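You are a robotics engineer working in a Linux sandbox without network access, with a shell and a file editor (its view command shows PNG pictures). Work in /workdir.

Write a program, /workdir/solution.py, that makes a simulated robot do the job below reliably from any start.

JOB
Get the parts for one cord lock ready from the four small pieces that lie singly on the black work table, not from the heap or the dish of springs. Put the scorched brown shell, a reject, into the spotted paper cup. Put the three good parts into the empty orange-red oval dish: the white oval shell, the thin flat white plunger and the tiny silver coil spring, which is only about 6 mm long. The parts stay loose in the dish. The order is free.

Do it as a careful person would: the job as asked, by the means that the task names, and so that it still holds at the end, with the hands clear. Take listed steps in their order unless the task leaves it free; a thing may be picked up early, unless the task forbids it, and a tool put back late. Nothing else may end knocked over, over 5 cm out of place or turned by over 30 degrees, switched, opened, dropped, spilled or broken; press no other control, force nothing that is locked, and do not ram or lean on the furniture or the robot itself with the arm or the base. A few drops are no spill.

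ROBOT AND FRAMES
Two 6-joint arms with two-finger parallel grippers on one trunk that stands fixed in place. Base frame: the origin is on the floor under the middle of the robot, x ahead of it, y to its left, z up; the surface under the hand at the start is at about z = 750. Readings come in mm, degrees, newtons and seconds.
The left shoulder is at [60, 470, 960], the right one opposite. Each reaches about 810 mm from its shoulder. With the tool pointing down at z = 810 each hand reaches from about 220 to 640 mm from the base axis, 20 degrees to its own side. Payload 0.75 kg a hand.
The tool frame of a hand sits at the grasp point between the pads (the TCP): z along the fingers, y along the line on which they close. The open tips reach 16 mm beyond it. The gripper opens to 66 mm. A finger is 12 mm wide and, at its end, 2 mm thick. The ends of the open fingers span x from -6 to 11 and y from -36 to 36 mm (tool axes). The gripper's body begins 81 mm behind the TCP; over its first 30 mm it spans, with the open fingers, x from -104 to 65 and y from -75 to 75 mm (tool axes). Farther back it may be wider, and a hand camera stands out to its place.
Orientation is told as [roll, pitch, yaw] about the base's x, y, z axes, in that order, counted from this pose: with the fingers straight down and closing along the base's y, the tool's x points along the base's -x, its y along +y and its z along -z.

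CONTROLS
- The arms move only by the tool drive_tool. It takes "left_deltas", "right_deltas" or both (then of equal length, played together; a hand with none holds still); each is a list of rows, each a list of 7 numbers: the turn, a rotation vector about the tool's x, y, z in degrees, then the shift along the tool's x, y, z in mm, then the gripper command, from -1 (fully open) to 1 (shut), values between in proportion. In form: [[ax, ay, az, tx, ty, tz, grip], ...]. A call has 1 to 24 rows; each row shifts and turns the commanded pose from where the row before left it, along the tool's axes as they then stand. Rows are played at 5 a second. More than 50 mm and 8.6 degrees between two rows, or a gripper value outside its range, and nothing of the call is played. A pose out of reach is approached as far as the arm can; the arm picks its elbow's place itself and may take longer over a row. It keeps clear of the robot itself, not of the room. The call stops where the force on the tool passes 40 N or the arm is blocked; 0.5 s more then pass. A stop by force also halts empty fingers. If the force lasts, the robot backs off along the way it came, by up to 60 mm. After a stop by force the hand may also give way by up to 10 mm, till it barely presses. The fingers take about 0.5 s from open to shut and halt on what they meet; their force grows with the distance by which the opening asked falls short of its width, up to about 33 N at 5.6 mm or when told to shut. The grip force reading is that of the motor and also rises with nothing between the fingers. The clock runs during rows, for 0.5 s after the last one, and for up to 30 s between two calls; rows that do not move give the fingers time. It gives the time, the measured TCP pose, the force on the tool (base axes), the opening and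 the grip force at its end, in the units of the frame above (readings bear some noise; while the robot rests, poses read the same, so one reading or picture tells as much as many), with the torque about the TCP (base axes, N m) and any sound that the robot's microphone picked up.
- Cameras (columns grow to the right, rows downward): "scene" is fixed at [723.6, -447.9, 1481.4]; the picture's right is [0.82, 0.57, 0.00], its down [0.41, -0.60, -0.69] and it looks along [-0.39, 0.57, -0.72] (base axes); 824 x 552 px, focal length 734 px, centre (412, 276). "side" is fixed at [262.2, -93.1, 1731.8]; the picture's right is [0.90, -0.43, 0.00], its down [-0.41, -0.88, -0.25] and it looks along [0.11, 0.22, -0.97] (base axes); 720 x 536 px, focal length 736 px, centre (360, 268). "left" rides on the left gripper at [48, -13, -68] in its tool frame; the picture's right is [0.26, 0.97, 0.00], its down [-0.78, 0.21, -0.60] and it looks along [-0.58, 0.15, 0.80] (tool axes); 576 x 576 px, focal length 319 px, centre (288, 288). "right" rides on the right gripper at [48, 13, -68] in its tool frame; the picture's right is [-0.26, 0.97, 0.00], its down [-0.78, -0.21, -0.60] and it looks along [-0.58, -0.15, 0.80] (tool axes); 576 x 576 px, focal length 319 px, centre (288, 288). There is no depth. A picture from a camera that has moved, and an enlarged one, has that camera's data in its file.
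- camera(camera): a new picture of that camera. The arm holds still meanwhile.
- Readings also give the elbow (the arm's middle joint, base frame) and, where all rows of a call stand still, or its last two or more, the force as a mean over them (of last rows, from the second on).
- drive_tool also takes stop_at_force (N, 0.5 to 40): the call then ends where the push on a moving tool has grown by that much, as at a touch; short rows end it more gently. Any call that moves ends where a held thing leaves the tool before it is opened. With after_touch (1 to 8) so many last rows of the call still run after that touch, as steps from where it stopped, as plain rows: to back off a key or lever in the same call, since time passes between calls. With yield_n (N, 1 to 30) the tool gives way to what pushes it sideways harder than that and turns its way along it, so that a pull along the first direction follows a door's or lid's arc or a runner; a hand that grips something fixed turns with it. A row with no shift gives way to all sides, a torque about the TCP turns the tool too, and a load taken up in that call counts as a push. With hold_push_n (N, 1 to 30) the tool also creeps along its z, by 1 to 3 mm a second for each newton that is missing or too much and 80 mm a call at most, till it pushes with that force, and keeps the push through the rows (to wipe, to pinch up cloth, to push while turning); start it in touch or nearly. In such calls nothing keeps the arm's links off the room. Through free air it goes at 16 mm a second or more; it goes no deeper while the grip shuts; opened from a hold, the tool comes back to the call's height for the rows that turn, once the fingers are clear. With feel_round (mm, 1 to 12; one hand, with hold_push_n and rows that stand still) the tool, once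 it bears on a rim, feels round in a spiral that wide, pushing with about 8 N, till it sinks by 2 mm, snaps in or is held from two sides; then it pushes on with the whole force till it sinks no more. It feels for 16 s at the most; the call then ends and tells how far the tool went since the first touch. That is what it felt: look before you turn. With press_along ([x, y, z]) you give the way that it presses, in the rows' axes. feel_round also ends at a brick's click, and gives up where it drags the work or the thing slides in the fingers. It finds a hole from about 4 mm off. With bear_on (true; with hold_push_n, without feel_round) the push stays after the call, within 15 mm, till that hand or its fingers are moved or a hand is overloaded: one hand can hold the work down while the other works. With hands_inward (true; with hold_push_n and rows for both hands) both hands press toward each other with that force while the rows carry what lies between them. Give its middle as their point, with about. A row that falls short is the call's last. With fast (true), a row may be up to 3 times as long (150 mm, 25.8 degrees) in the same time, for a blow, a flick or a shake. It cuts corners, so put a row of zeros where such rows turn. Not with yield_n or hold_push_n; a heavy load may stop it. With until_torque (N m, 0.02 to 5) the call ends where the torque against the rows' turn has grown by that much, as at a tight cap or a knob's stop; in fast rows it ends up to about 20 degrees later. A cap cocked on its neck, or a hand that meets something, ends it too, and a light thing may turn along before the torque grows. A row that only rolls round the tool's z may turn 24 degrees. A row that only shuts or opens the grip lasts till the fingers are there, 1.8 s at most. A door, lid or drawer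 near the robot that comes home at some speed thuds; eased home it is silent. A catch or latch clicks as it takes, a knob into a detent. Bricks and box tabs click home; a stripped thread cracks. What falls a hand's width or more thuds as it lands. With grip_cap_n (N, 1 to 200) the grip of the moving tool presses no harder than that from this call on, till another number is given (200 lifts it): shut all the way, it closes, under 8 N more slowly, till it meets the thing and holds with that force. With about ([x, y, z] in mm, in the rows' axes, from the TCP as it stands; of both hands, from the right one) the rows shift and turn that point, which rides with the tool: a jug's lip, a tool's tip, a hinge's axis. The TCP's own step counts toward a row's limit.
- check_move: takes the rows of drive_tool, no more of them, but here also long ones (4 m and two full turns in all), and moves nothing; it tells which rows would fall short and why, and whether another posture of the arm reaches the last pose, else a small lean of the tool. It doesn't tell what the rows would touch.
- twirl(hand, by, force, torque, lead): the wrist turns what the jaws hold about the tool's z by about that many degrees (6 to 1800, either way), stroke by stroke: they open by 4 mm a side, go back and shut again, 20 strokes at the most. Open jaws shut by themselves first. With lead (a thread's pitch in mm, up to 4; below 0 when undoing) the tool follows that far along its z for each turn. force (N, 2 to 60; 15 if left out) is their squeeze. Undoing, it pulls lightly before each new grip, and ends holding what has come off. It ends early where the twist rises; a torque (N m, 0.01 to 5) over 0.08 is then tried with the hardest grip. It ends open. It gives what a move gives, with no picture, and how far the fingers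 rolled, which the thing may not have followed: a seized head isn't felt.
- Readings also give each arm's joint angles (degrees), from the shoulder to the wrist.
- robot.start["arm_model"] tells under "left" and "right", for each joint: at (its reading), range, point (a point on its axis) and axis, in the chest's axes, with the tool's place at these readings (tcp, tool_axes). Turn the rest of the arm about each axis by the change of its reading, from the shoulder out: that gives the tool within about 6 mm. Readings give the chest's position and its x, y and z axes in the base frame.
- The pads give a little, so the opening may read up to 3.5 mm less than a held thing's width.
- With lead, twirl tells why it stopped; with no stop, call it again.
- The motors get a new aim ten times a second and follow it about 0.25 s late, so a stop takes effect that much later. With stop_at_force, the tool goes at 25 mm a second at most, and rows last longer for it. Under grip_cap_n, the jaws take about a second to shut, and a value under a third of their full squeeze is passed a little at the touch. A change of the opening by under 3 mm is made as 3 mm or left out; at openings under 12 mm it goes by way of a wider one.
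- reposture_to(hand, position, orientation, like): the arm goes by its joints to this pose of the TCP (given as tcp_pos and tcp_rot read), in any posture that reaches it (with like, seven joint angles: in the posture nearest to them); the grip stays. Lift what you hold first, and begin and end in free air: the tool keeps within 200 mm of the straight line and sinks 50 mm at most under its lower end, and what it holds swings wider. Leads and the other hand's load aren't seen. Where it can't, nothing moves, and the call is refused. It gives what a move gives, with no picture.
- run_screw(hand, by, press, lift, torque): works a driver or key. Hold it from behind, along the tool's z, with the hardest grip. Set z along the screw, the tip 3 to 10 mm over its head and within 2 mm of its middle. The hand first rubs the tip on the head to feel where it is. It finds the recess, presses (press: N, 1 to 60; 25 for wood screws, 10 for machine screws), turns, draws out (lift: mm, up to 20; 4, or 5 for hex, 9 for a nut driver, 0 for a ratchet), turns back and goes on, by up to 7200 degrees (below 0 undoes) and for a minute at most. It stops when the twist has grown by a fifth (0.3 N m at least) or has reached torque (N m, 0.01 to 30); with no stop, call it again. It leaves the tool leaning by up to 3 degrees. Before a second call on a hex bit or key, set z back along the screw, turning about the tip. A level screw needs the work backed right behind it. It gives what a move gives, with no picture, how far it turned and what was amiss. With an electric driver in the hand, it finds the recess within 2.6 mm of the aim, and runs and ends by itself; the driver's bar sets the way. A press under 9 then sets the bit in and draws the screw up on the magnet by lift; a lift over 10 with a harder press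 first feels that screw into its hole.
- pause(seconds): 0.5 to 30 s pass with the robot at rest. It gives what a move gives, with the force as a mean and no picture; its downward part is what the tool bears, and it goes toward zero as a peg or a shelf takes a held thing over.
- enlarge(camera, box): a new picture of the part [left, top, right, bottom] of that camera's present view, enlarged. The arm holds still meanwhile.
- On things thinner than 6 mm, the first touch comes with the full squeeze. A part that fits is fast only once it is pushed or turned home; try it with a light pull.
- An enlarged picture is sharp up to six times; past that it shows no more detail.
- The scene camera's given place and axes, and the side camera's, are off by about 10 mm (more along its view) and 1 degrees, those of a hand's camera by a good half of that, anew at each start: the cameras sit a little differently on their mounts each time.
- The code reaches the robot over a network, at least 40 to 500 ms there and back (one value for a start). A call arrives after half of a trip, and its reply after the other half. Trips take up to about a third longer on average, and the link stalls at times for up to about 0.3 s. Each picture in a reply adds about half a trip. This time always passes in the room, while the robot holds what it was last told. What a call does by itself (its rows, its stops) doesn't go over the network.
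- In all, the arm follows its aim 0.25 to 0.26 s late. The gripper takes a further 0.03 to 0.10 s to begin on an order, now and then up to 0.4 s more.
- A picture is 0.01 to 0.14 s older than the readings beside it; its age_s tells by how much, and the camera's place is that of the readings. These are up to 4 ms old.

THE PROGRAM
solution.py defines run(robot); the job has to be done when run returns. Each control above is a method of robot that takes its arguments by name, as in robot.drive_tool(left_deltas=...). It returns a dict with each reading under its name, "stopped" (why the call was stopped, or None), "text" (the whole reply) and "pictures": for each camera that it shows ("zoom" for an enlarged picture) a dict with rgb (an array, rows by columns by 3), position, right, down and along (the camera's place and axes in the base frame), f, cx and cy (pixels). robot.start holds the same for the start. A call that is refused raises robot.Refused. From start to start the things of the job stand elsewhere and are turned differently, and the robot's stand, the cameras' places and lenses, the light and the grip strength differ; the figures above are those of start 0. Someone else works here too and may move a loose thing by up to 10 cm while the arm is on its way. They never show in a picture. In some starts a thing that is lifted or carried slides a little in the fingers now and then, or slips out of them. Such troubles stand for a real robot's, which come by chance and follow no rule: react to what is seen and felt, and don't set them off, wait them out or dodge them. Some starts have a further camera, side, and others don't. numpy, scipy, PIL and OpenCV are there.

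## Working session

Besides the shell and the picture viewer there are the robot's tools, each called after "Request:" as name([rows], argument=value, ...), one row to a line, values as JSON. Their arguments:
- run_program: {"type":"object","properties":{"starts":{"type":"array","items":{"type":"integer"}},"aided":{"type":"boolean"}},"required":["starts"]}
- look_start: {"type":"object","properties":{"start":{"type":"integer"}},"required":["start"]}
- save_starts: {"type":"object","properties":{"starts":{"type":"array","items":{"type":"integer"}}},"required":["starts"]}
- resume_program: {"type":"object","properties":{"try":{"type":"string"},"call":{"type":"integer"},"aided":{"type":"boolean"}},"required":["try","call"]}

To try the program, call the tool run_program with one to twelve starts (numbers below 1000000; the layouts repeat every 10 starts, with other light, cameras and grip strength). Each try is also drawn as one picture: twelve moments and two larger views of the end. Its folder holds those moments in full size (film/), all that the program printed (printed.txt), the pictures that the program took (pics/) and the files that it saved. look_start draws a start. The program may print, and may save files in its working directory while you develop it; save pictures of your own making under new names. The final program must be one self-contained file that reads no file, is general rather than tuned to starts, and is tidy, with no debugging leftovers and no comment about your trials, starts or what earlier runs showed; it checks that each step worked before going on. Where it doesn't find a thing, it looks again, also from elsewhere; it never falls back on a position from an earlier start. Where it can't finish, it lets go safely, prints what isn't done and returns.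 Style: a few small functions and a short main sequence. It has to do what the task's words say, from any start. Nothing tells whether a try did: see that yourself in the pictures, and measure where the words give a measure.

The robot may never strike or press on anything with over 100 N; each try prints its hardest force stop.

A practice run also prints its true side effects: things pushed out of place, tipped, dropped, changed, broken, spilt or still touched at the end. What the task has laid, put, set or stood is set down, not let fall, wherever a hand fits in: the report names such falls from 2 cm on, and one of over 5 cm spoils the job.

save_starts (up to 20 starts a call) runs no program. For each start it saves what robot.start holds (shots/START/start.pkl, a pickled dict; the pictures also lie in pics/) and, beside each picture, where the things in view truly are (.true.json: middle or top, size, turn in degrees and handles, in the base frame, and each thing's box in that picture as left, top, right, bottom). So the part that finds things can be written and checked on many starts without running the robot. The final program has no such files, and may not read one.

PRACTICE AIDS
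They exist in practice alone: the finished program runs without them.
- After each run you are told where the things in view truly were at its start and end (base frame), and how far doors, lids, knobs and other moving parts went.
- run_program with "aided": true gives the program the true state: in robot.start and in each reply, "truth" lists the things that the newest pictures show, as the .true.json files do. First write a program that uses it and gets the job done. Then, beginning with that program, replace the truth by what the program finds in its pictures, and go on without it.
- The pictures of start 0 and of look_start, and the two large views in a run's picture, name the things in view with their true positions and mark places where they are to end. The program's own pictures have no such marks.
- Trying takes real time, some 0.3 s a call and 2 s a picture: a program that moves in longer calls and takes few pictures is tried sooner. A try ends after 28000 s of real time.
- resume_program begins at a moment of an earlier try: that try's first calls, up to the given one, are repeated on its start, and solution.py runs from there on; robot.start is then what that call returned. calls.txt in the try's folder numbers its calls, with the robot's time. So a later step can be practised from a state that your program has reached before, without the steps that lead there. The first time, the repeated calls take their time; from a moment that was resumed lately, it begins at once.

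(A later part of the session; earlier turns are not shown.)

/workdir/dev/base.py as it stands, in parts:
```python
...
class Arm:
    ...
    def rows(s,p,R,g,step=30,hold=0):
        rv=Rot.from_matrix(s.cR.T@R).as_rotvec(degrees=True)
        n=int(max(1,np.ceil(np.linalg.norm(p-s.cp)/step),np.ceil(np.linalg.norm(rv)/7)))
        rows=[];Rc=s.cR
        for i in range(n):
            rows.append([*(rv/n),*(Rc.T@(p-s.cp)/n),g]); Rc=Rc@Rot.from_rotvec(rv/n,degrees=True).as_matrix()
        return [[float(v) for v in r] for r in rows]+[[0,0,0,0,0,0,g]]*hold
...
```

View /workdir/pics/v.png

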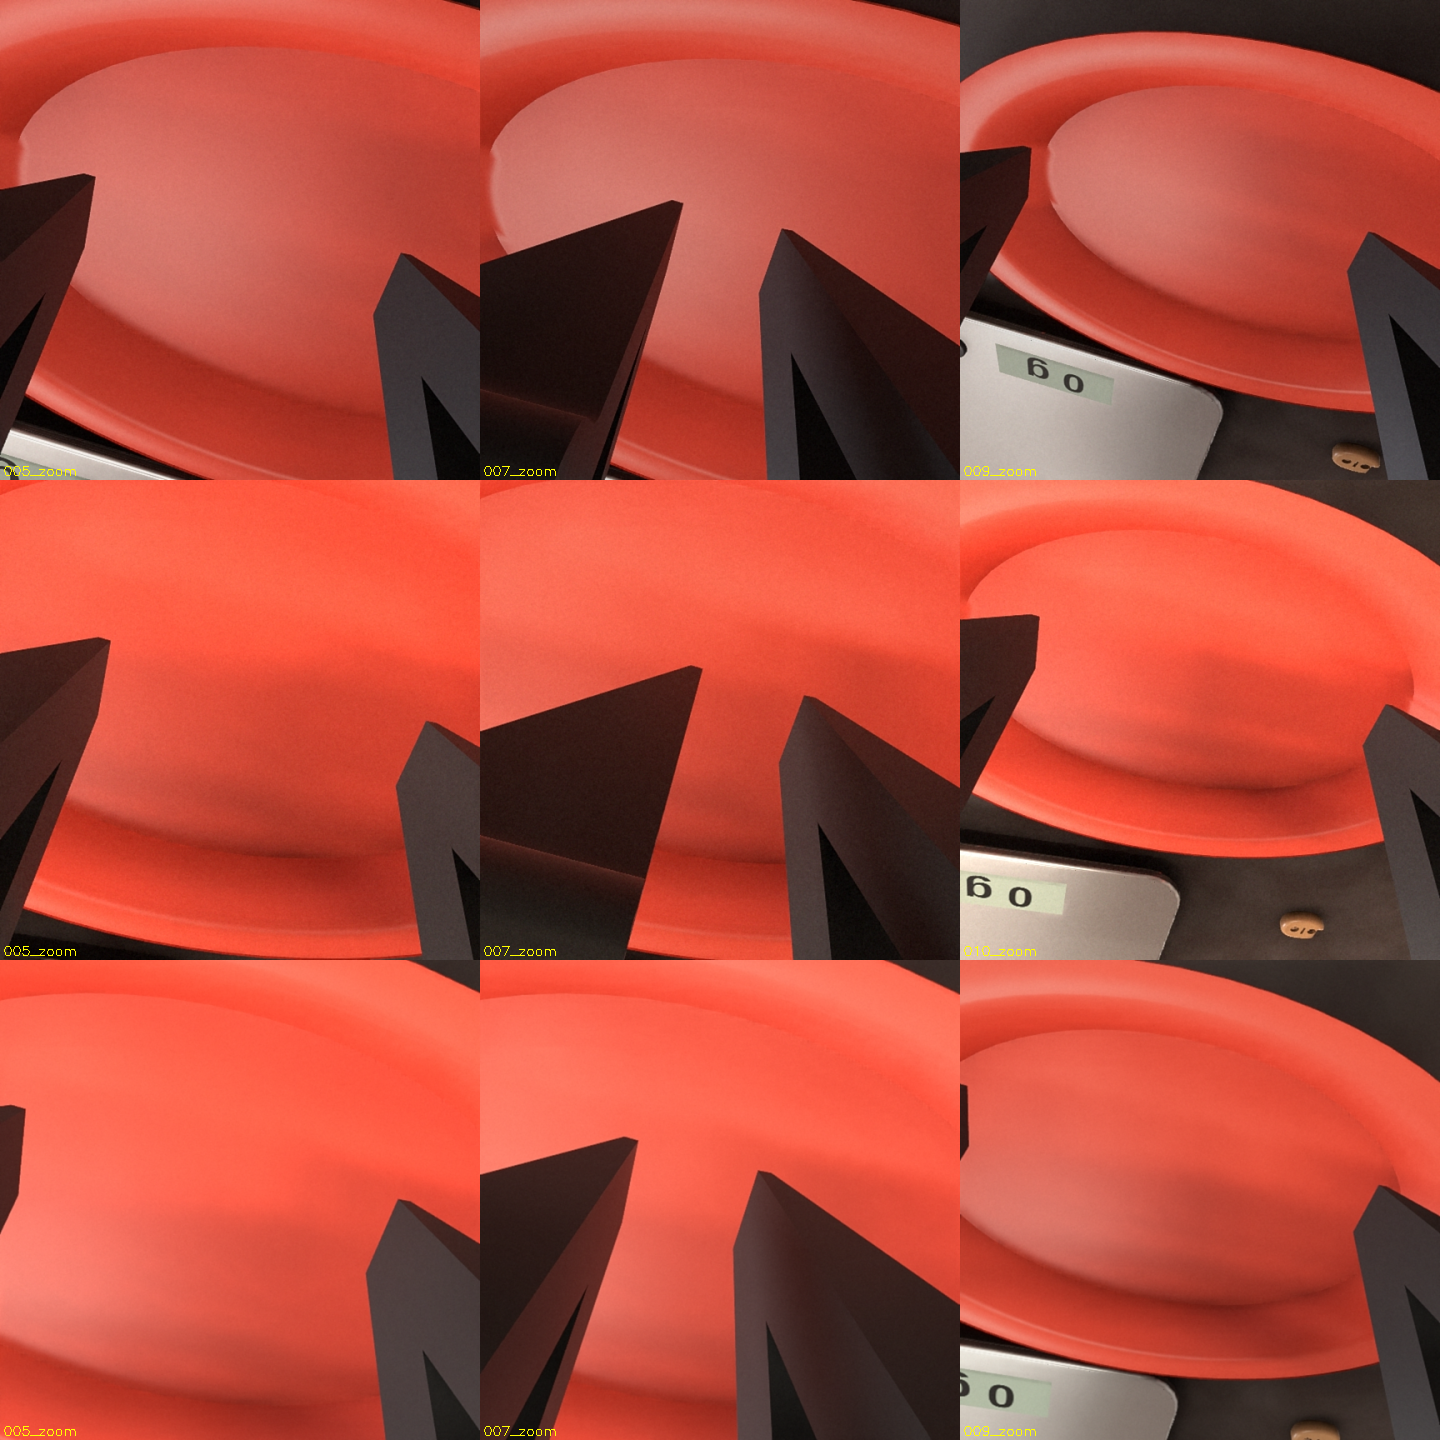

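```bash
cd /workdir && python3 - <<'E'
import pickle,numpy as np
np.set_printoptions(precision=4,suppress=True,linewidth=200)
d=pickle.load(open('shots/3/start.pkl','rb'))
print(d['arm_model']['left']); print({k:v for k,v in d['pictures']['left'].items() if k!='rgb'})
C=[];F=[]
for s in range(40):
    d=pickle.load(open(f'shots/{s}/start.pkl','rb')); C.append([*d['chest position'],*d['arm_model']['left']['point'][1],*d['arm_model']['right']['point'][1],*np.ravel(d['chest axes'])]); F.append([d['pictures'][h]['f'] for h in('left','right')])
print(np.min(C,0),np.max(C,0),np.min(F),np.max(F),sep='\n')
L,M,T=pickle.load(open('runs/004_start0/log.pkl','rb'))
for t in L:
    if t[0]=='pic:cal': print({k:v for k,v in t[5]['pictures']['zoom'].items() if k!='rgb'}); break
E
```

```text
{'at': [40.85, 8.65, 0.0, 79.54, 0.01, 92.43, 40.8], 'range': [[-175.0, 175.0], [-104.0, 70.0], [0.0, 0.0], [2.0, 178.0], [-175.0, 175.0], [-105.0, 126.0], [-175.0, 175.0]], 'point': [[60.0, 470.0, -48.0], [60.0, 470.0, 0.0], [60.0, 470.0, 0.0], [138.6, 402.0, 287.6], [289.8, 271.2, 294.0], [365.4, 205.8, 297.2], [364.6, 206.6, 192.4]], 'axis': [[0.0, 0.0, -1.0], [0.6541, 0.7564, 0.0], [0.0, 0.0, 0.0], [0.6541, 0.7564, 0.0], [-0.756, 0.6538, -0.0317], [0.6541, 0.7564, -0.0002], [0.0082, -0.0068, 0.9999]], 'slides': [False, False, False, False, False, False, False], 'tcp': [363.9, 207.2, 97.4], 'tool_axes': [[-1.0, 0.0001, 0.0074], [0.0001, 1.0, 0.0068], [-0.0074, 0.0068, -0.9999]]}
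{'position': array([ 317.1,  195.5, 1125.1]), 'right': array([-0.2559,  0.9667,  0.008 ]), 'down': array([0.7803, 0.2017, 0.5919]), 'along': array([ 0.5706,  0.1577, -0.806 ]), 'f': 319.2, 'cx': 288.0, 'cy': 288.0, 'age_s': 0.126}
[  -0.2      -0.2     959.7      60.      470.        0.       60.     -470.        0.        1.        0.        0.       -0.0004    1.        0.        0.        0.        1.    ]
[   0.2       0.2     960.2      60.      470.        0.       60.     -470.        0.        1.        0.0004    0.        0.        1.        0.        0.        0.        1.    ]
319.2
319.2
{'position': array([324.5, -66.3, 904.2]), 'right': array([-0.2418,  0.9479, -0.2073]), 'down': array([0.7045, 0.3184, 0.6343]), 'along': array([ 0.6673,  0.0074, -0.7447]), 'f': 919.2, 'cx': 282.2, 'cy': 426.2, 'age_s': 0.035}
```

```bash
cd /workdir && cat > src/a_head.py <<'E'
"""Sort the four loose pieces of a cord lock: good parts into the dish, the reject into the cup.

Each arm first learns from its own camera how its readings are off. It then takes a piece under
that camera's guidance, with its fingertips on the table, and sets it down where it belongs.
Lengths are in mm, angles in degrees, places in the base frame.
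"""
from collections import namedtuple

import cv2
import numpy as np
from numpy.linalg import inv, norm
from scipy import ndimage
from scipy.optimize import least_squares
from scipy.spatial.transform import Rotation

TABLE = 750.0
WORK_MIDDLE, WORK_HALF = np.array([440.0, 50.0]), 300.0
SHELF_EDGE, SHELF_HEIGHT, FAR_EDGE = 172.0, 83.0, 700.0
THICKNESS = {"shell": 7.0, "plunger": 3.0, "spring": 3.0, "reject": 7.0}
DISH_AXES, DISH_HEIGHT, DISH_FLOOR = np.array([117.0, 69.0]), 27.0, 3.0
CUP_RIM, CUP_FOOT, CUP_HEIGHT = 35.5, 25.5, 75.0

UP = np.array([0.0, 0.0, 1.0])
DOWN = np.diag([-1.0, 1.0, -1.0])
TIP = np.array([3.0, 0.0, 16.0])  # the point between the finger ends, in the tool's axes
TIP_HALF, FULL_OPENING = 5.5, 66.0
TIP_TO_WRIST, WRIST_REACH = 216.0, 592.0
TRAVEL_HEIGHT = 115.0
BEARINGS = np.arange(0.0, 180.0, 3.0)

Piece = namedtuple("Piece", "name xy widths strength")  # widths: one for each of BEARINGS
Dish = namedtuple("Dish", "xy angle score")
Cup = namedtuple("Cup", "xy score")
Shot = namedtuple("Shot", "picture joints opening")
Plan = namedtuple("Plan", "cost arm tip aim opening")


class Trouble(Exception):
    """A step did not work out."""


# ---------------------------------------------------------------- geometry

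def turn(vector):
    return Rotation.from_rotvec(vector, degrees=True).as_matrix()


def frame(axes, position):
    return np.vstack([np.column_stack([axes, position]), [0, 0, 0, 1]])


def placed(pose, points):
    return points @ pose[:3, :3].T + pose[:3, 3]


def heading(angle):
    return np.stack([np.cos(np.radians(angle)), np.sin(np.radians(angle))], -1)


def at_height(xy, height):
    """The points that lie so high over the table."""
    xy = np.asarray(xy, float)[..., :2]
    return np.concatenate([xy, np.full(xy.shape[:-1] + (1,), TABLE + height)], -1)


def apart(a, b):
    return norm(np.asarray(a)[..., :2] - np.asarray(b)[..., :2], axis=-1)


def attitude(aim):
    """The tool's axes for an aim: (lean of the tip toward x, lean toward y, yaw)."""
    aim = np.asarray(aim, float)
    lean = np.stack([aim[..., 1], -aim[..., 0], 0 * aim[..., 0]], -1)
    return turn(lean) @ turn(aim[..., 2:] * UP) @ DOWN


def aim_of(axes):
    lean = axes[:2, 2] * np.degrees(np.arccos(min(-axes[2, 2], 1.0))) / (norm(axes[:2, 2]) + 1e-9)
    closing = attitude([*lean, 0]).T @ axes[:, 1]
    return np.array([*lean, np.degrees(np.arctan2(closing[0], closing[1]))])


def finger(opening, side, back):
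    """Corners of a finger's cross-sections that far back from its end, counted from TIP."""
    return np.array([[x, side * (opening / 2 + y), -b] for b in back
                     for x in (-TIP_HALF - 0.38 * min(b, 72), TIP_HALF + 0.19 * b + 8 * (b > 60))
                     for y in (0.1 * b, min(1.8 + 0.46 * b, 28))])


def dish_radius(xy, dish):
    """1 on the dish's rim, 0 at its middle."""
    own = (xy[..., :2] - dish.xy) @ heading([dish.angle, dish.angle + 90]).T
    return norm(own / DISH_AXES, axis=-1)


E
cat > src/b_vision.py <<'E'
# ---------------------------------------------------------------- seeing

class View:
    """A picture with its camera's pose; `free` marks the pixels that no finger covers."""

    def __init__(self, picture, pose):
        self.rgb, self.f = np.ascontiguousarray(picture["rgb"]), picture["f"]
        self.centre = np.array([picture["cx"], picture["cy"]]) - 0.5
        self.position, self.axes = pose[:3, 3], pose[:3, :3]
        self.free = np.ones(self.rgb.shape[:2], np.uint8)

    def pixel(self, points):
        seen = (points - self.position) @ self.axes
        return self.centre + self.f * seen[..., :2] / np.maximum(seen[..., 2:], 1e-3)

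    def hide(self, points, margin):
        """Mark a part of the hand, and that many degrees round it, as not free."""
        hull = cv2.convexHull(np.clip(self.pixel(points), -9000, 9000).astype(np.int32))
        cv2.fillPoly(self.free, [hull], 0)
        cv2.polylines(self.free, [hull], True, 0, int(2 * np.radians(margin) * self.f) + 1)

    def sample(self, image, points):
        """The image's values at a grid of points, and where these are in plain view."""
        uv = np.clip(self.pixel(points), -9, 9000).astype(np.float32)
        return (cv2.remap(image, uv, None, cv2.INTER_LINEAR, borderMode=cv2.BORDER_REPLICATE),
                cv2.remap(self.free, uv, None, cv2.INTER_NEAREST) > 0)

    def from_above(self, middle, half, step, height):
        """A square of the level plane at that height: its picture, its seen part and its places."""
        xy = grid(middle, half, step)
        return (*self.sample(self.rgb, at_height(xy, height)), xy)


def camera_pose(picture):
    return frame(np.column_stack([picture[name] for name in ("right", "down", "along")]), picture["position"])


def grid(middle, half, step):
    line = np.arange(-half, half + step / 2, step)
    return np.stack(np.meshgrid(middle[0] + line, middle[1] + line, indexing="ij"), -1)


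def is_orange(rgb):
    red, green, blue = np.moveaxis(rgb.astype(float), -1, 0)
    return (red > 120) & (green < 0.68 * red) & (green - blue < 0.22 * red)


def disc(radius):
    return cv2.getStructuringElement(cv2.MORPH_ELLIPSE, (2 * max(1, round(radius)) + 1,) * 2)


def median(image, size):
    return cv2.medianBlur(np.ascontiguousarray(image), 2 * round(size / 2) + 1).astype(np.float32)


def lone_blobs(mask, seen, step, least, most):
    """The mask's patches of that area that are wholly in view: (window, patch, ring round it)."""
    count, labels, stats, _ = cv2.connectedComponentsWithStats(mask.astype(np.uint8))
    pad = round(8 / step)
    for i in range(1, count):
        left, top, width, height, area = stats[i]
        if not least < area * step ** 2 < most or max(width, height) * step > 40:
            continue
        window = np.s_[max(top - pad, 0):top + height + pad, max(left - pad, 0):left + width + pad]
        patch = ndimage.binary_fill_holes(labels[window] == i)
        distance = ndimage.distance_transform_edt(~patch) * step
        ring = (distance > 2.5) & (distance < 7) & seen[window]
        if seen[window][distance < 0.8].all() and ring.sum() * step ** 2 > 40 and mask[window][ring].mean() < 0.15:
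            yield window, patch, ring


def outline(view, xy, thickness):
    """Middle and widths of a flat thing whose silhouette covers these places, 2 mm over the table."""
    rise = view.position[2] - TABLE
    xy = view.position[:2] + (xy - view.position[:2]) * (rise - thickness / 2) / (rise - 2)
    along = xy @ heading(BEARINGS).T
    low, high = along.min(0), along.max(0)
    middle = np.linalg.lstsq(heading(BEARINGS), (low + high) / 2, rcond=None)[0]
    flank = 0.6 * thickness * np.abs(heading(BEARINGS) @ (middle - view.position[:2])) / rise
    return middle, high - low - flank


def plastic_pieces(view, rgb, seen, xy, step):
    """Shells and plungers: patches brighter or browner than what they lie on."""
    ground = cv2.resize(median(rgb[::4, ::4], 12 / step), rgb.shape[1::-1])
    rise = cv2.GaussianBlur(rgb, (0, 0), 0.8) - ground
    bright = (rise > np.minimum(0.42 * ground + 14, 0.4 * (255 - ground) + 14)).any(-1)
    brown = (rise[..., 0] - rise[..., 2] > 28) & (rise[..., 1] - rise[..., 2] > 12)
    mask = cv2.morphologyEx(((bright | brown) & seen).astype(np.uint8), cv2.MORPH_CLOSE, disc(1 / step))
    for window, patch, ring in lone_blobs(mask, seen, step, 100, 620):
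        red, green, blue = np.median(rgb[window][patch & (mask[window] > 0)], 0)
        around = np.median(rgb[window][ring], 0)
        widths = outline(view, xy[window][patch], 5)[1]
        if red - blue > 0.27 * red and green - blue > 0.09 * red:
            name = "reject"
        elif green > around[1] + 25 and red - blue < 0.25 * red:
            name = "plunger" if widths[(widths.argmin() + 30) % 60] < 20 else "shell"
        else:
            continue
        middle, widths = outline(view, xy[window][patch], THICKNESS[name])
        fill = patch.sum() * step ** 2 / (widths.min() * widths[(widths.argmin() + 30) % 60])
        if 12 < widths.min() < 21.5 and 17 < widths.max() < 29 and fill > 0.6:
            yield Piece(name, middle, widths, 1.0)


def springs(view, rgb, seen, xy, step):
    """Springs: short streaks of fine glitter on a smooth ground."""
    grey = rgb.mean(-1).astype(np.uint8)
    ground = median(grey, 9 / step)
    glitter = cv2.GaussianBlur(np.abs(grey - ground) / (ground + 25), (0, 0), 0.7 / step)
    mask = (glitter > 0.045 + 1.5 * np.median(glitter[seen])) & seen
    for window, patch, ring in lone_blobs(mask, seen, step, 8, 130):
        strength = np.percentile(glitter[window][patch], 90)
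        core = patch & (glitter[window] > 0.4 * strength)
        middle, widths = outline(view, xy[window][core], THICKNESS["spring"])
        calm = np.percentile(glitter[window][ring], 90)
        if widths.min() < 6.5 and 5 < widths.max() < 17 and widths.max() > 1.6 * widths.min() and strength > 3 * calm:
            yield Piece("spring", middle, widths, strength / calm)


def find_pieces(view, middle=WORK_MIDDLE, half=WORK_HALF):
    step = float(np.clip(half / 300, 0.2, 0.5))
    rgb, seen, xy = view.from_above(middle, half, step, 2)
    seen &= apart(xy, view.position) < 1.3 * (view.position[2] - TABLE) + 60
    if not seen.any():
        return []
    rgb[~seen] = np.median(rgb[seen], 0)
    plastic = list(plastic_pieces(view, rgb, seen, xy, step))
    return plastic + [s for s in springs(view, rgb, seen, xy, step) if all(apart(s.xy, p.xy) > 16 for p in plastic)]


def find_dish(views, middle=WORK_MIDDLE, half=WORK_HALF):
    """The oval that best covers the orange; its score is about the share of it that is in view."""
    tops = [view.from_above(middle, half, 3, DISH_HEIGHT) for view in views]
    seen = np.sum([top[1] for top in tops], 0)
    orange = np.sum([is_orange(top[0]) & top[1] for top in tops], 0) / np.maximum(seen, 1)
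    best = Dish(middle, 0, 0)
    for angle in range(0, 180, 4):
        radius = dish_radius(grid((0, 0), 150, 3), Dish(np.zeros(2), angle, 0))
        inside, around = 1.0 * (radius < 1), 1.0 * ((radius >= 1) & (radius < 1.28))
        score = (cv2.filter2D(orange, -1, 1.5 * inside - 2 * around, borderType=cv2.BORDER_CONSTANT)
                 - cv2.filter2D(1.0 * (seen > 0), -1, 0.5 * inside, borderType=cv2.BORDER_CONSTANT))
        peak = np.unravel_index(score.argmax(), score.shape)
        best = max(best, Dish(tops[0][2][peak], angle, score[peak] / inside.sum()), key=lambda dish: dish.score)
    return best


def cup_evidence(view, xy):
    """For each place of a grid: how well a rim there explains the picture's edges, and how much of it shows."""
    pale = np.log(cv2.GaussianBlur(view.rgb[..., 1:].mean(-1).astype(np.float32), (0, 0), 0.8) + 25)
    away = xy - view.position[:2]
    total, shown = np.zeros(xy.shape[:2]), np.zeros(xy.shape[:2])
    for out in heading(np.arange(0, 360, 10)):
        inner, seen_inner = view.sample(pale, at_height(xy + (CUP_RIM - 1.5) * out, CUP_HEIGHT))
        outer, seen_outer = view.sample(pale, at_height(xy + (CUP_RIM + 1.5) * out, CUP_HEIGHT))
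        wall_shows = -(away @ out) - CUP_RIM > 0.1 * (view.position[2] - TABLE - CUP_HEIGHT)
        step = np.where(wall_shows, np.abs(inner - outer) / 0.2, (inner - outer) / 0.5)
        total += (seen_inner & seen_outer) * np.clip(step, -0.3, 1)
        shown += seen_inner & seen_outer
    return total / 36, shown / 36


def find_cup(views, middle=WORK_MIDDLE, half=WORK_HALF):
    for reach, step in ((half, 2), (4, 0.4)):
        xy = grid(middle, reach, step)
        total, shown = np.sum([cup_evidence(view, xy) for view in views], 0)
        score = total / np.maximum(shown, 0.5 * len(views) ** 0.75)
        peak = np.unravel_index(score.argmax(), score.shape)
        middle = xy[peak]
    return Cup(middle, score[peak])


def find_fingertips(view, tool, opening):
    """Pixels of the fingers' inner front corners, dark against the dish, by side; none if that is unclear."""
    xy = grid((TIP_HALF, 0), 40, 0.1)
    points = placed(tool, TIP + np.concatenate([xy, 0 * xy[..., :1]], -1))
    rgb, seen = view.sample(view.rgb, points)
    orange = is_orange(rgb) & seen
    if orange.mean() < 0.2:
        return {}
    dark = (cv2.GaussianBlur(rgb[..., 0], (0, 0), 1) < 0.62 * np.median(rgb[orange][:, 0])) & seen
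    labels = ndimage.label(dark)[0]
    tips = {}
    for side in (-1, 1):
        zone = (np.abs(xy[..., 0] - TIP_HALF) < 16) & (np.abs(side * xy[..., 1] - opening / 2 - 8) < 16) & dark
        if zone.any():
            own = (labels == np.bincount(labels[zone]).argmax()) & (np.abs(side * xy[..., 1] - opening / 2) < 18)
            corner = np.unravel_index(np.where(own, xy[..., 0] - 0.4 * side * xy[..., 1], -99).argmax(), own.shape)
            if orange[corner[0] + 10:corner[0] + 40, corner[1]].sum() > 25:
                tips[side] = view.pixel(points[corner])
    return tips if len(tips) == 2 else {}


E
cat > src/c_arm.py <<'E'
# ---------------------------------------------------------------- the arms

class Arm:
    """An arm with its hand camera. `errors`: the camera's shift and turn on its mount, the joints' offsets."""

    def __init__(self, robot, hand):
        self.robot, self.hand, self.side = robot, hand, 1 if hand == "left" else -1
        self.model = {key: np.array(value) for key, value in robot.start["arm_model"][hand].items()}
        self.joint_points = self.model["point"] + robot.start["chest position"]
        self.errors, self.sag, self.grip, self.blind_margin = np.zeros(12), 0.0, -1.0, 7.0
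        self.note(robot.start)
        self.wide = robot.start["pictures"][hand]
        self.mount = inv(self.reading) @ camera_pose(self.wide)

    def note(self, reply):
        axes = Rotation.from_euler("xyz", reply[self.hand + "_tcp_rot"], degrees=True).as_matrix() @ DOWN
        self.reading = frame(axes, reply[self.hand + "_tcp_pos"])
        self.joints = np.array(reply[self.hand + "_joint angles"])
        self.opening = reply[self.hand + "_gripper_width"]

    def correction(self, joints):
        """The rigid motion from where the hand is read to where it truly is."""
        ends = []
        for angles in (joints + np.insert(self.errors[6:], 2, 0), joints):
            ends.append(np.eye(4))
            for point, swing in zip(self.joint_points, turn(self.model["axis"] * (angles - self.model["at"])[:, None])):
                ends[-1] = ends[-1] @ frame(swing, point - swing @ point)
        return frame(np.eye(3), self.sag * UP) @ ends[0] @ inv(ends[1])

    @property
    def tool(self):
        return self.correction(self.joints) @ self.reading

    @property
    def tip(self):
        return placed(self.tool, TIP)

    @property
    def aim(self):
        return aim_of(self.tool[:3, :3])

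    def camera_on(self, tool):
        return tool @ self.mount @ frame(turn(self.errors[3:6]), self.errors[:3])

    def tool_in(self, shot):
        return self.correction(shot.joints) @ camera_pose(shot.picture) @ inv(self.mount)

    def view(self, shot):
        tool = self.tool_in(shot)
        view = View(shot.picture, self.camera_on(tool))
        for side in (-1, 1):
            view.hide(placed(tool, TIP + finger(shot.opening, side, (0, 52, 72))), self.blind_margin)
        return view

    def shoot(self, point=None, half=0):
        """A picture from the hand; given a point, an enlarged one of the square round it."""
        if point is None:
            return Shot(self.robot.camera(camera=self.hand)["pictures"][self.hand], self.joints, self.opening)
        view, limit = View(self.wide, self.camera_on(self.tool)), len(self.wide["rgb"])
        size = int(np.clip(2.4 * half * view.f / norm(point - view.position), limit / 6, limit))
        corner = [int(c) for c in np.clip(view.pixel(point) - size / 2, 0, limit - size)]
        reply = self.robot.enlarge(camera=self.hand, box=corner + [c + size for c in corner])
        return Shot(reply["pictures"]["zoom"], self.joints, self.opening)

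    def drive(self, rows):
        for first in range(0, len(rows), 24):
            part = [[*map(float, row), self.grip] for row in rows[first:first + 24]]
            reply = self.robot.drive_tool(**{self.hand + "_deltas": part})
            self.note(reply)
            if reply["stopped"]:
                raise Trouble(f"the {self.hand} arm was stopped: {reply['stopped']}")

    def step(self, tip, aim):
        """Command the whole way from the present pose to that one, in a straight line."""
        way, swing = tip - self.tip, aim - self.aim
        shares = np.linspace(0, 1, int(max(norm(way) / 28, norm(swing) / 6)) + 2)[:, None]
        axes = self.reading[:3, :3] @ self.tool[:3, :3].T @ attitude(self.aim + shares * swing)
        poses = [frame(a, p - a @ TIP) for a, p in zip(axes, shares * way)]
        steps = [inv(a) @ b for a, b in zip(poses, poses[1:])]
        self.drive([[*Rotation.from_matrix(s[:3, :3]).as_rotvec(degrees=True), *s[:3, 3]] for s in steps])

    def go(self, tip, aim, within=20):
        """Take the fingertips there, making up for what the soft joints fall short."""
        for _ in range(6):
            self.step(tip, aim)
            if norm(self.tip - tip) < within:
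                return

    def rise(self, height):
        if self.tip[2] < TABLE + height - 5:
            self.go(at_height(self.tip, height), self.aim, within=9)

    def travel(self, xy, aim, height=TRAVEL_HEIGHT):
        self.rise(min(height, TRAVEL_HEIGHT))
        self.go(at_height(xy, height), aim)

    def park(self):
        if apart(self.tip, (300, 420 * self.side)) > 40:
            self.travel((300, 420 * self.side), np.zeros(3), 220)

    def set_opening(self, opening):
        self.grip = float(np.clip(1 - 2 * opening / FULL_OPENING, -1, 1))
        self.drive([np.zeros(6)] * 2)

    def touch_down(self, xy, aim, floor):
        """Sink over that place in short steps till the fingertips rest on the floor, then ease off."""
        stalled = 0
        for _ in range(40):
            height = self.tip[2] - TABLE
            drop = np.clip((height - floor) / 3, 3, 9)
            self.step(at_height(xy, height - drop), aim)
            stalled = stalled + drop if self.tip[2] - TABLE > height - 0.6 else 0
            if stalled > (5 if height < floor + 4 else 17):
                self.step(self.tip + stalled * UP, self.aim)
                return
        raise Trouble("the fingertips did not come to rest")


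E
```

```text
(no output)
```

```bash
cd /workdir && python3 - <<'E'
s=open('src/c_arm.py').read()
s=s.replace('''    def camera_on(self, tool):''','''    @property
    def height(self):
        """Of the lowest corner of the fingers, over the table."""
        corners = np.vstack([finger(self.opening, side, [0]) for side in (-1, 1)])
        return placed(self.tool, TIP + corners)[:, 2].min() - TABLE

    def camera_on(self, tool):''')
s=s.replace('''            height = self.tip[2] - TABLE
            drop = np.clip((height - floor) / 3, 3, 9)
            self.step(at_height(xy, height - drop), aim)
            stalled = stalled + drop if self.tip[2] - TABLE > height - 0.6 else 0
''','''            height = self.height
            drop = np.clip((height - floor) / 3, 3, 9)
            self.step(np.append(xy, self.tip[2] - drop), aim)
            stalled = stalled + drop if self.height > height - 0.6 else 0
''')
open('src/c_arm.py','w').write(s)
E
cat > src/d_plan.py <<'E'
# ---------------------------------------------------------------- choosing how to hold the hand

YAW, PITCH, ROLL = (a.ravel() for a in np.meshgrid(range(-162, 163, 6), range(-40, 41, 4), range(-24, 25, 6)))
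AIMS = np.column_stack([PITCH[:, None] * heading(YAW) + ROLL[:, None] * heading(YAW + 90), YAW])
AXES = attitude(AIMS)
UPRIGHT = (PITCH / 10) ** 2 + (ROLL / 7) ** 2


def hand_points(opening):
    """The fingers, the hand's body and its camera's line of sight, counted from TIP."""
    fingers = [finger(opening, side, (0, 7, 14, 21, 28, 35, 42, 52, 64, 80)) for side in (-1, 1)]
    body = [[x, y, -97] for x in np.linspace(-107, 62, 6) for y in np.linspace(-75, 75, 5)]
    camera = [[x, y, z] for x, z in ((45, -78), (64, -88)) for y in (-25, 25)]
    return np.vstack([*fingers, body, camera, np.linspace([0, 0, 0], [45, 0, -84], 8)])


def clearance(points, bench, ignore, into_cup=False):
    """About how far each set of points stays from the things on the bench."""
    x, height = points[..., 0], points[..., 2] - TABLE
    gaps = [np.maximum(x - SHELF_EDGE, height - SHELF_HEIGHT), (FAR_EDGE - x) / 4 + 8]
    for name, thing in bench.items():
        distance = apart(points, thing.xy)
        if name == "dish":
            radius = dish_radius(points, thing) + 1e-6
            wall = np.maximum(radius - 1, 0.62 + 0.008 * height - radius) * distance / radius
            gaps.append(np.maximum(wall, height - DISH_HEIGHT))
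        elif name == "cup":
            inside = np.interp(height, (0, CUP_HEIGHT), (CUP_FOOT, CUP_RIM - 2)) - distance
            gaps.append(np.maximum(inside if into_cup else distance - CUP_RIM, height - CUP_HEIGHT))
        elif name != ignore:
            gaps.append(np.maximum(distance - thing.widths.max() / 2, height - THICKNESS[name]) + 4)
    return np.min(gaps, axis=0).min(-1)


def best_plan(arm, bench, point, cost, opening, offset=(0, 0, 0), ignore=None, into_cup=False):
    """The cheapest reachable attitude that has the point at `offset` from the fingertips (tool axes)."""
    tips = point - AXES @ offset
    wrists = tips - TIP_TO_WRIST * AXES[:, :, 2] - arm.joint_points[1]
    twist = YAW - np.degrees(np.arctan2(wrists[:, 1], wrists[:, 0]))
    cost = cost + 0.02 * np.abs(YAW - arm.aim[2]) + 0.01 * np.abs(twist)
    usable = np.flatnonzero((norm(wrists, axis=1) < WRIST_REACH) & (np.abs(twist) < 150))
    usable = usable[np.argsort(cost[usable])[:2500]]
    if not len(usable):
        return Plan(np.inf, arm, point, arm.aim, opening)
    points = tips[usable, None] + hand_points(opening) @ AXES[usable].transpose(0, 2, 1)
    gap = clearance(points, bench, ignore, into_cup)
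    cost = cost[usable] + (8 * np.maximum(3.5 - gap, 0) ** 2 if into_cup else 0.5 * np.maximum(9 - gap, 0) ** 2)
    best = usable[cost.argmin()]
    return Plan(cost.min(), arm, tips[best], AIMS[best], opening)


def cheapest(plans):
    plan = min(plans, key=lambda plan: plan.cost)
    if plan.cost == np.inf:
        raise Trouble("it is out of reach")
    return plan


def floor_under(xy, bench):
    return DISH_FLOOR if dish_radius(xy, bench["dish"]) < 0.85 else 0.0


def plan_grasp(arm, bench, name):
    """Upright and across the piece's narrow side; the thinner the piece, the more that matters."""
    piece = bench[name]
    width = piece.widths[(YAW + 90) % 180 // 3]
    cost = (UPRIGHT + (ROLL / 3) ** 2 + 1.3 * (width - width.min())) * 7 / THICKNESS[name]
    point = at_height(piece.xy, floor_under(piece.xy, bench))
    return cheapest(best_plan(arm, bench, point, cost + 3 * (14 - slack) + 99 * (width > width.min() + extra),
                              width.min() + extra + slack, ignore=name)
                    for extra, slack in ((1.5, 14), (1.5, 9), (7, 13)))


def plan_release(arm, bench, name, opening):
    """On the dish's floor, each part in a place of its own, or as deep in the cup as the fingers go."""
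    if name == "reject":
        rim = at_height(bench["cup"].xy, CUP_HEIGHT)
        return cheapest(best_plan(arm, bench, rim, 0.2 * UPRIGHT + 45 + length * AXES[:, 2, 2], opening + 5,
                                  length * np.array([-0.095, 0, -1]), name, True) for length in range(14, 45, 3))
    dish = bench["dish"]
    place = dish.xy + {"shell": 36, "spring": 0, "plunger": -36}[name] * heading(dish.angle)
    return cheapest([best_plan(arm, bench, at_height(place, DISH_FLOOR), UPRIGHT, opening + 9, ignore=name)])


def above(plan, height):
    """Where the fingertips are at that height when they are drawn back along the fingers."""
    along = attitude(plan.aim)[:, 2]
    return plan.tip + along * (TABLE + height - plan.tip[2]) / along[2]


E
cat > src/e_job.py <<'E'
# ---------------------------------------------------------------- looking round

SURVEY = (  # for the left arm: x, y and height of the fingertips, then the aim
    (270, 170, 190, 0, 0, 0), (410, 200, 190, 12, 0, -20), (420, 70, 160, -12, -8, -35),
    (340, 90, 130, 0, 8, -85), (255, 0, 170, 0, 0, 0), (320, 70, 130, 15, 0, 35))


def clear_way(arms, arm):
    for other in arms:
        if other is not arm:
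            other.park()


def survey(arm):
    for x, y, height, lean_x, lean_y, yaw in SURVEY:
        arm.travel((x, arm.side * y), np.array([lean_x, arm.side * lean_y, arm.side * yaw]), height)
        yield arm.shoot()


def agreed(pieces, name, within):
    """The sighting of that piece which most others bear out."""
    same = [p for p in pieces if p.name == name]
    return max(same[::-1], key=lambda p: sum(q.strength for q in same if apart(p.xy, q.xy) < within), default=None)


def fit_errors(arms, marks, tips):
    """Choose the arms' errors so that all views agree on the landmarks and on the fingertips."""
    pieces = [piece for _, _, found in marks for piece, _ in found]
    places = {name: agreed(pieces, name, 50).xy for name in {p.name for p in pieces}}
    spread = np.tile([5, 5, 5, 0.6, 0.6, 0.6, 0.8, 0.6, 0.6, 2.5, 2, 4], 2)

    def misfit(x):
        arms[0].errors, arms[1].errors = x[:12], x[12:24]
        marked = dict(zip(places, x[24:].reshape(-1, 2)))
        off = [x[:24] / spread / 2]
        for arm, shot, found in marks:
            view = View(shot.picture, arm.camera_on(arm.tool_in(shot)))
            off += [view.pixel(at_height(marked[p.name], THICKNESS[p.name] / 2)) - pixel for p, pixel in found]
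        for arm, shot, found in tips:
            view = View(shot.picture, arm.camera_on(np.eye(4)))
            off += [view.pixel(TIP + [TIP_HALF, side * shot.opening / 2, 0]) - found[side] for side in found]
        return np.concatenate(off)

    x = np.concatenate([arms[0].errors, arms[1].errors, *places.values()])
    for loss, scale in (("soft_l1", 3), ("cauchy", 1.5)):
        x = least_squares(misfit, x, loss=loss, f_scale=scale, ftol=1e-3, max_nfev=25).x
    misfit(x)


def landmarks(arm, shot):
    view = arm.view(shot)
    return arm, shot, [(p, view.pixel(at_height(p.xy, THICKNESS[p.name] / 2)))
                       for p in find_pieces(view) if p.name != "spring"]


def sight_fingertips(arm, bench):
    """Picture the fingertips with the dish behind them."""
    arm.set_opening(30)
    for _ in range(3):
        backdrop = at_height(bench["dish"].xy, DISH_FLOOR)
        plan = cheapest([best_plan(arm, bench, backdrop, UPRIGHT, 30, (-50, 15 * arm.side, 110))])
        arm.go(plan.tip, plan.aim, within=12)
        shot = arm.shoot(arm.tip, 27)
        tool = arm.tool_in(shot)
        found = find_fingertips(View(shot.picture, arm.camera_on(tool)), tool, shot.opening)
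        if found:
            arm.blind_margin = 1.2
            return arm, shot, found
        search([arm], bench, "dish")
    raise Trouble("the fingertips cannot be made out")


def calibrate(arms, bench):
    """Survey the table with each arm, learn the arms' errors and note where things lie."""
    marks, tips = [], []
    for arm in arms:
        clear_way(arms, arm)
        marks += [landmarks(arm, shot) for shot in survey(arm)]
        fit_errors(arms, marks, tips)
        bench["dish"] = find_dish([arm.view(shot) for _, shot, _ in marks[-len(SURVEY):]])
        tips.append(sight_fingertips(arm, bench))
        fit_errors(arms, marks, tips)
    views = [arm.view(shot) for arm, shot, _ in marks]
    pieces = [piece for view in views for piece in find_pieces(view)]
    bench.update({name: agreed(pieces, name, 10) for name in {p.name for p in pieces}}, cup=find_cup(views))


def close_look(arm, name, xy, half=32):
    """That piece as an enlarged picture shows it near that place, or None."""
    view = arm.view(arm.shoot(at_height(xy, 2), half))
    return min((p for p in find_pieces(view, xy, 1.3 * half) if p.name == name),
               key=lambda p: apart(p.xy, xy), default=None)


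def spot(arm, view, name):
    """That thing as this view shows it, or None."""
    if name == "dish":
        dish = find_dish([view])
        return dish if dish.score > 0.3 else None
    if name == "cup":
        cup = find_cup([view])
        return cup if cup.score > 0.7 else None
    likely = sorted((p for p in find_pieces(view) if p.name == name), key=lambda p: -p.strength)
    return next(filter(None, (close_look(arm, name, p.xy) for p in likely[:3])), None)


def search(arms, bench, name):
    """Look for a thing from above where the hand is, then from all round the table."""
    for arm in arms:
        clear_way(arms, arm)
        arm.rise(170)
        for shot in chain([arm.shoot()], survey(arm)):
            thing = spot(arm, arm.view(shot), name)
            if thing:
                bench[name] = thing
                return
    raise Trouble(f"the {name} is nowhere to be seen")


# ---------------------------------------------------------------- the job

def look_again(arm, bench, name):
    """Note where a thing is now; True if it is still about where it was."""
    before = bench[name]
    now = close_look(arm, name, before.xy) if name in THICKNESS else spot(arm, arm.view(arm.shoot()), name)
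    if now:
        bench[name] = now
    return bool(now) and apart(now.xy, before.xy) < 12


def holds(arm, name):
    return name == "spring" or arm.opening > 9


def pick_up(arms, bench, name):
    plan = cheapest(plan_grasp(arm, bench, name)._replace(cost=plan_grasp(arm, bench, name).cost
                    + plan_release(arm, bench, name, 20).cost) for arm in arms)
    arm = plan.arm
    clear_way(arms, arm)
    arm.set_opening(plan.opening)
    arm.travel(above(plan, TRAVEL_HEIGHT), plan.aim)
    for height in (TRAVEL_HEIGHT, 28):
        if height < TRAVEL_HEIGHT:
            plan = plan_grasp(arm, bench, name)
            arm.set_opening(plan.opening)
            arm.go(above(plan, 90), plan.aim, within=20)
            arm.go(above(plan, height), plan.aim, within=8)
        if not look_again(arm, bench, name):
            del bench[name]
            raise Trouble(f"the {name} is not where it was")
    xy = bench[name].xy
    arm.touch_down(xy, plan.aim, floor_under(xy, bench))
    arm.set_opening(0)
    arm.rise(42)
    if not holds(arm, name):
        raise Trouble(f"the {name} is not in the fingers")
    return arm


def carry(arm, bench, name, plan, height):
    """Go over the plan's place at that height, or higher if the cup is in the way."""
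    shares = np.linspace(0, 1, 20)[:, None]
    tips = arm.tip + shares * (above(plan, height) - arm.tip)
    axes = attitude(arm.aim + shares * (plan.aim - arm.aim))
    swept = at_height(tips, height)[:, None] + hand_points(arm.opening) @ axes.transpose(0, 2, 1)
    if clearance(swept, bench, name).min() < 10:
        height = max(height, 100)
    arm.travel(above(plan, height), plan.aim, height)


def put_down(arm, bench, name):
    goal, height = ("cup", 102) if name == "reject" else ("dish", 45)
    for _ in range(4):
        carry(arm, bench, name, plan_release(arm, bench, name, arm.opening), height)
        if look_again(arm, bench, goal):
            break
        search([arm], bench, goal)
    else:
        raise Trouble(f"the {goal} does not stay in one place")
    plan = plan_release(arm, bench, name, arm.opening)
    if not holds(arm, name):
        raise Trouble(f"the {name} has slipped out")
    if goal == "cup":
        for height in np.linspace(95, plan.tip[2] - TABLE, 7):
            arm.go(above(plan, height), plan.aim, within=5)
    else:
        arm.touch_down(plan.tip[:2], plan.aim, DISH_FLOOR)
    arm.set_opening(plan.opening)
    arm.go(above(plan, TRAVEL_HEIGHT if goal == "cup" else 60), plan.aim)
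    bench[name] = bench[name]._replace(xy=plan.tip[:2])
    if goal == "cup":
        del bench[name]
    elif not look_again(arm, bench, name):
        print("not seen in dish", name)


def run(robot):
    arms, bench = [Arm(robot, "right"), Arm(robot, "left")], {}
    calibrate(arms, bench)
    for name in THICKNESS:
        for _ in range(3):
            try:
                if name not in bench:
                    search(arms, bench, name)
                put_down(pick_up(arms, bench, name), bench, name)
                break
            except Trouble as trouble:
                print(trouble)
    for arm in arms:
        arm.park()
E
sed -i 's/^from collections import namedtuple/from collections import namedtuple\nfrom itertools import chain/' src/a_head.py
cat > dev/hook.py <<'E'


# ---- dev hook
import pickle as _pk, time as _tm, traceback as _tb
np.set_printoptions(precision=1, suppress=True, linewidth=220)
_F = open('log.txt', 'w'); _SH = []; _S = {'n': 0, 't': 0, 'truth': {}}
_NM = {'scorched reject shell': 'reject', 'cord lock shell': 'shell', 'cord lock plunger': 'plunger', 'orange dish': 'dish', 'spotted paper cup': 'cup', 'small spring': 'spring'}
def _log(*a): print(_S['n'], f"{_S['t']:.0f}s", *a, file=_F, flush=True)
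def _short(v):
    if isinstance(v, Piece): return f"{v.name}{v.xy} w{v.widths.min():.1f}@{3*v.widths.argmin()}/{v.widths.max():.1f} s{v.strength:.1f} err{v.xy-_S['truth'][v.name][:2] if v.name in _S['truth'] else ''}"
    if isinstance(v, (Dish, Cup)):
        n = type(v).__name__.lower(); return f"{n}{v.xy} {getattr(v,'angle','')} s{v.score:.2f} err{v.xy-_S['truth'][n][:2] if n in _S['truth'] else ''}"
    if isinstance(v, Plan): return f"plan {v.arm.hand} c{v.cost:.1f} tip{v.tip} aim{v.aim} o{v.opening:.1f}"
    if isinstance(v, Arm): return v.hand
    if isinstance(v, (str, int, float, bool, np.bool_)) or v is None: return str(v)
    return ''
class _Rob:
    def __init__(s, r): s.r = r; s.start = r.start; s.Refused = r.Refused; s.seen(r.start)
    def seen(s, rep):
        _S['t'] = rep.get('time', _S['t']); _S['rep'] = rep
        for t in rep.get('truth') or []:
            if t['name'] in _NM: _S['truth'][_NM[t['name']]] = np.array(t['centre'], float)
    def __getattr__(s, k):
        def f(**kw):
            rep = getattr(s.r, k)(**kw); _S['n'] += 1; s.seen(rep); return rep
        return f
def _wrap(name):
    f = globals()[name]
    def g(*a, **k):
        t0 = _tm.process_time()
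        try: r = f(*a, **k)
        except Trouble as e: _log(name, *filter(None, map(_short, a)), 'TROUBLE', e); raise
        _log(name, *filter(None, map(_short, a)), '->', _short(r), f'cpu{_tm.process_time()-t0:.1f}')
        if name == 'fit_errors': _log('  errors', *[f'{x.hand}{x.errors}' for x in a[0]], 'marks', [len(m[2]) for m in a[1]])
        if name == 'calibrate':
            for v in a[1].values(): _log('  ', _short(v))
        return r
    globals()[name] = g
for _n in ('fit_errors', 'calibrate', 'sight_fingertips', 'close_look', 'spot', 'search', 'plan_grasp', 'plan_release', 'pick_up', 'put_down', 'holds', 'inspect', 'in_cup'):
    if _n in globals(): _wrap(_n)
_step, _shoot, _open = Arm.step, Arm.shoot, Arm.set_opening
def _step2(s, tip, aim):
    _step(s, tip, aim); _log('    step', s.hand[0], 'to', tip, aim, 'err', s.tip - tip, s.aim - aim, f'h{s.height:.1f}', 'f', np.array(_S['rep'][s.hand + '_force']), f'w{s.opening}')
def _shoot2(s, *a):
    sh = _shoot(s, *a); _log('    shot', s.hand[0], len(_SH), *a)
    _SH.append(dict(n=_S['n'], hand=s.hand, pic={k: v for k, v in sh.picture.items() if k != 'rgb'}, joints=sh.joints, opening=sh.opening, truth=dict(_S['truth']), args=a, errors=s.errors.copy(), sag=s.sag, margin=s.blind_margin)); return sh
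def _open2(s, o):
    _open(s, o); _log('    open', s.hand[0], f'{o:.1f}', '->', s.opening, _S['rep'][s.hand + '_finger_force'], f'h{s.height:.1f}')
    if o == 0 and globals().get('_PEEK'): s.shoot(s.tip, 16)
Arm.step, Arm.shoot, Arm.set_opening = _step2, _shoot2, _open2
_run = run; _PEEK = True
def run(robot):
    try: _run(_Rob(robot))
    except Exception: _log(_tb.format_exc()); print(_tb.format_exc()[-600:])
    st = {k: v for k, v in robot.start.items() if k != 'pictures'}
    st['pictures'] = {c: {k: v for k, v in p.items() if k != 'rgb'} for c, p in robot.start['pictures'].items()}
    _pk.dump((st, _SH), open('shots.pkl', 'wb'))
E
cat > dev/build.sh <<'E'
cd /workdir; cat src/*.py > solution.py; [ "$1" = final ] || cat dev/hook.py >> solution.py; python3 -m py_compile solution.py && wc -l solution.py
E
sh dev/build.sh; grep -ho '"name": "[^"]*spring[^"]*"' shots/*/pics/*.true.json | sort | uniq -c
```

```text
770 solution.py
     44 "name": "spring stock bag"
```

```bash
cd /workdir && cat > dev/t1.py <<'E'
import pickle,glob,time
exec(''.join(open(f).read() for f in sorted(glob.glob('src/*.py'))))
np.set_printoptions(precision=1,suppress=True,linewidth=200)
class R: pass
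for s in (0,5,6):
    L,M,T=pickle.load(open(f'runs/004_start{s}/log.pkl','rb'))
    r=R(); r.start=pickle.load(open(f'shots/{s}/start.pkl','rb'))
    arms=[Arm(r,'left'),Arm(r,'right')]; a=arms[0]
    shots=[]
    for tag,h,cp,cR,g,rep in L:
        if h!='left': continue
        if not tag.startswith('pic'): last=rep; continue
        pic=dict(list(rep['pictures'].values())[0]); pic['rgb']=cv2.imdecode(pic['rgb'],1)
        shots.append((tag,Shot(pic,np.array(last['left_joint angles']),last['left_gripper_width']),last))
    t0=time.time()
    marks=[landmarks(a,sh) for tag,sh,_ in shots if tag=='pic:survey'][:8]; print(s,[[p.name[:2] for p,_ in m[2]] for m in marks],round(time.time()-t0,1))
    fit_errors(arms,marks,[]); print(a.errors,round(time.time()-t0,1))
    tips=[]
    for tag,sh,_ in shots[:3]:
        tool=a.tool_in(sh); v=View(sh.picture,a.camera_on(tool)); f=find_fingertips(v,tool,sh.opening); 
        if f: tips.append((a,sh,f))
    fit_errors(arms,marks,tips[:1]); print(a.errors,round(time.time()-t0,1))
    for _,sh,f in tips:
        v=View(sh.picture,a.camera_on(np.eye(4))); print('  tips',sh.opening,[(v.pixel(TIP+[TIP_HALF,k*sh.opening/2,0])-f[k])*95/v.f for k in f])
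    a.blind_margin=1.2
    views=[a.view(m[1]) for m in marks]; ps=[p for v in views for p in find_pieces(v)]
    TT={'shell':T['cord lock shell'],'plunger':T['cord lock plunger'],'reject':T['scorched reject shell'],'spring':T['spring']}
    print('  ',[(n,agreed(ps,n,10).xy-TT[n][:2],sum(p.name==n for p in ps)) for n in TT if agreed(ps,n,10)])
    d=find_dish(views); c=find_cup(views); print('  ',d.xy-T['orange dish'][:2],d.angle,round(d.score,2),c.xy-T['spotted paper cup'][:2],round(c.score,2),round(time.time()-t0,1))
    for tag,sh,last in shots:
        if 'touch' in tag:
            a.note(last); print('  ',tag,round(a.height,1),a.aim,[(p.name,p.xy-a.tip[:2]) for p in find_pieces(a.view(sh),a.tip[:2],40)])
E
python3 dev/t1.py
```

```text
0 [['pl', 'sh', 're'], ['pl', 're'], [], ['sh', 're'], ['sh'], ['sh', 're'], ['sh'], ['sh']] 2.4
[-0.2  0.3 -4.5  0.2 -0.   0.  -0.   0.1  0.  -1.6 -1.6 -2.5] 3.0
[ 1.   0.  -4.9  0.1 -0.1 -0.4  0.   0.3  0.  -1.6 -1.5 -2.8] 3.9
  tips 40.0 [array([-0.,  0.]), array([ 0., -0.])]
  tips 13.0 [array([0.1, 0.1]), array([-0.1, -0. ])]
  tips 66.1 [array([0., 0.]), array([-0.2,  0. ])]
   [('shell', array([8. , 2.8]), 7), ('plunger', array([10.2,  3.1]), 3), ('reject', array([7.5, 4.3]), 6), ('spring', array([10.3,  2.4]), 36)]
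   [8. 7.] 92 0.71 [4.8 5.2] 0.47 8.7
   pic:cord lock plunger touch -3.1 [  6.8 -12.5  -3.5] []
   pic:spring touch -2.8 [ 2.4 -1.2 -3.6] []
   pic:cord lock shell touch -2.2 [ 2.1 -0.6 -3.9] [('shell', array([2.9, 6.2]))]
   pic:scorched reject shell touch -2.5 [ 18.7 -15.4 -48.5] []
5 [['sh', 're'], ['pl', 'sh', 'sh'], ['sh'], ['sh', 're'], ['sh', 're'], ['re'], ['re'], ['re']] 2.5
[-3.3  1.6 -0.7  0.4  0.4  0.3  0.   0.1 -0.2 -2.9  0.4  1.4] 3.3
[-5.2  1.3 -1.   0.3  1.  -0.2  0.   0.2 -0.2 -3.   0.4  0.6] 4.3
  tips 40.0 [array([-0.,  0.]), array([ 0., -0.])]
  tips 12.9 [array([0.1, 0.1]), array([-0.1, -0. ])]
  tips 65.5 [array([-0.1, -0.1]), array([-0.2,  0.1])]
   [('shell', array([4.9, 6.8]), 7), ('plunger', array([8.5, 7.2]), 2), ('reject', array([6.8, 9.7]), 9), ('spring', array([8.9, 4.7]), 44)]
   [7. 8.] 92 0.83 [ 5.2 12. ] 0.64 9.2
   pic:cord lock plunger touch -3.8 [ 2.7  1.  -1.3] [('plunger', array([-1.4,  1.9]))]
   pic:spring touch -2.4 [ 2.2  0.8 -1.8] [('spring', array([-1. ,  4.6]))]
   pic:cord lock shell touch -1.0 [ 1.8  0.9 -2.1] []
   pic:scorched reject shell touch -1.1 [  1.6   2.1 -45.6] [('reject', array([-1.8,  0.2]))]
6 [['sh', 're'], ['pl', 'sh', 're'], ['sh'], ['sh', 're'], ['sh', 're'], ['re'], ['re'], ['re', 're']] 2.4
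[ 2.1 -0.2 12.7 -0.2  0.1  0.1 -0.  -0.1 -0.2  2.1  0.4 -1.9] 3.3
[ 4.3  0.2 12.5 -0.1 -0.2  0.  -0.  -0.  -0.2  2.1  0.5 -1.8] 4.4
  tips 40.0 [array([ 0., -0.]), array([-0.,  0.])]
  tips 13.0 [array([-0. ,  0.1]), array([-0.2, -0. ])]
  tips 66.0 [array([0., 0.]), array([-0.1,  0.1])]
   [('shell', array([-4. , -4.5]), 7), ('plunger', array([-6.4, -2.9]), 1), ('reject', array([-4.4, -6.2]), 9), ('spring', array([-5.1, -4.1]), 45)]
   [-6. -2.] 88 0.89 [-4.  -6.2] 0.73 9.0
   pic:cord lock plunger touch -1.7 [-1.3 -0.7 -1.1] [('plunger', array([0.3, 2.6]))]
   pic:spring touch -1.0 [-0.9 -0.7 -0.2] [('spring', array([1.7, 2.7]))]
   pic:cord lock shell touch -0.3 [-0.4 -1.5  0. ] [('shell', array([0.2, 4.1]))]
   pic:scorched reject shell touch 0.1 [ -0.7  -2.3 -45. ] [('reject', array([ 5. , -6.7]))]
```

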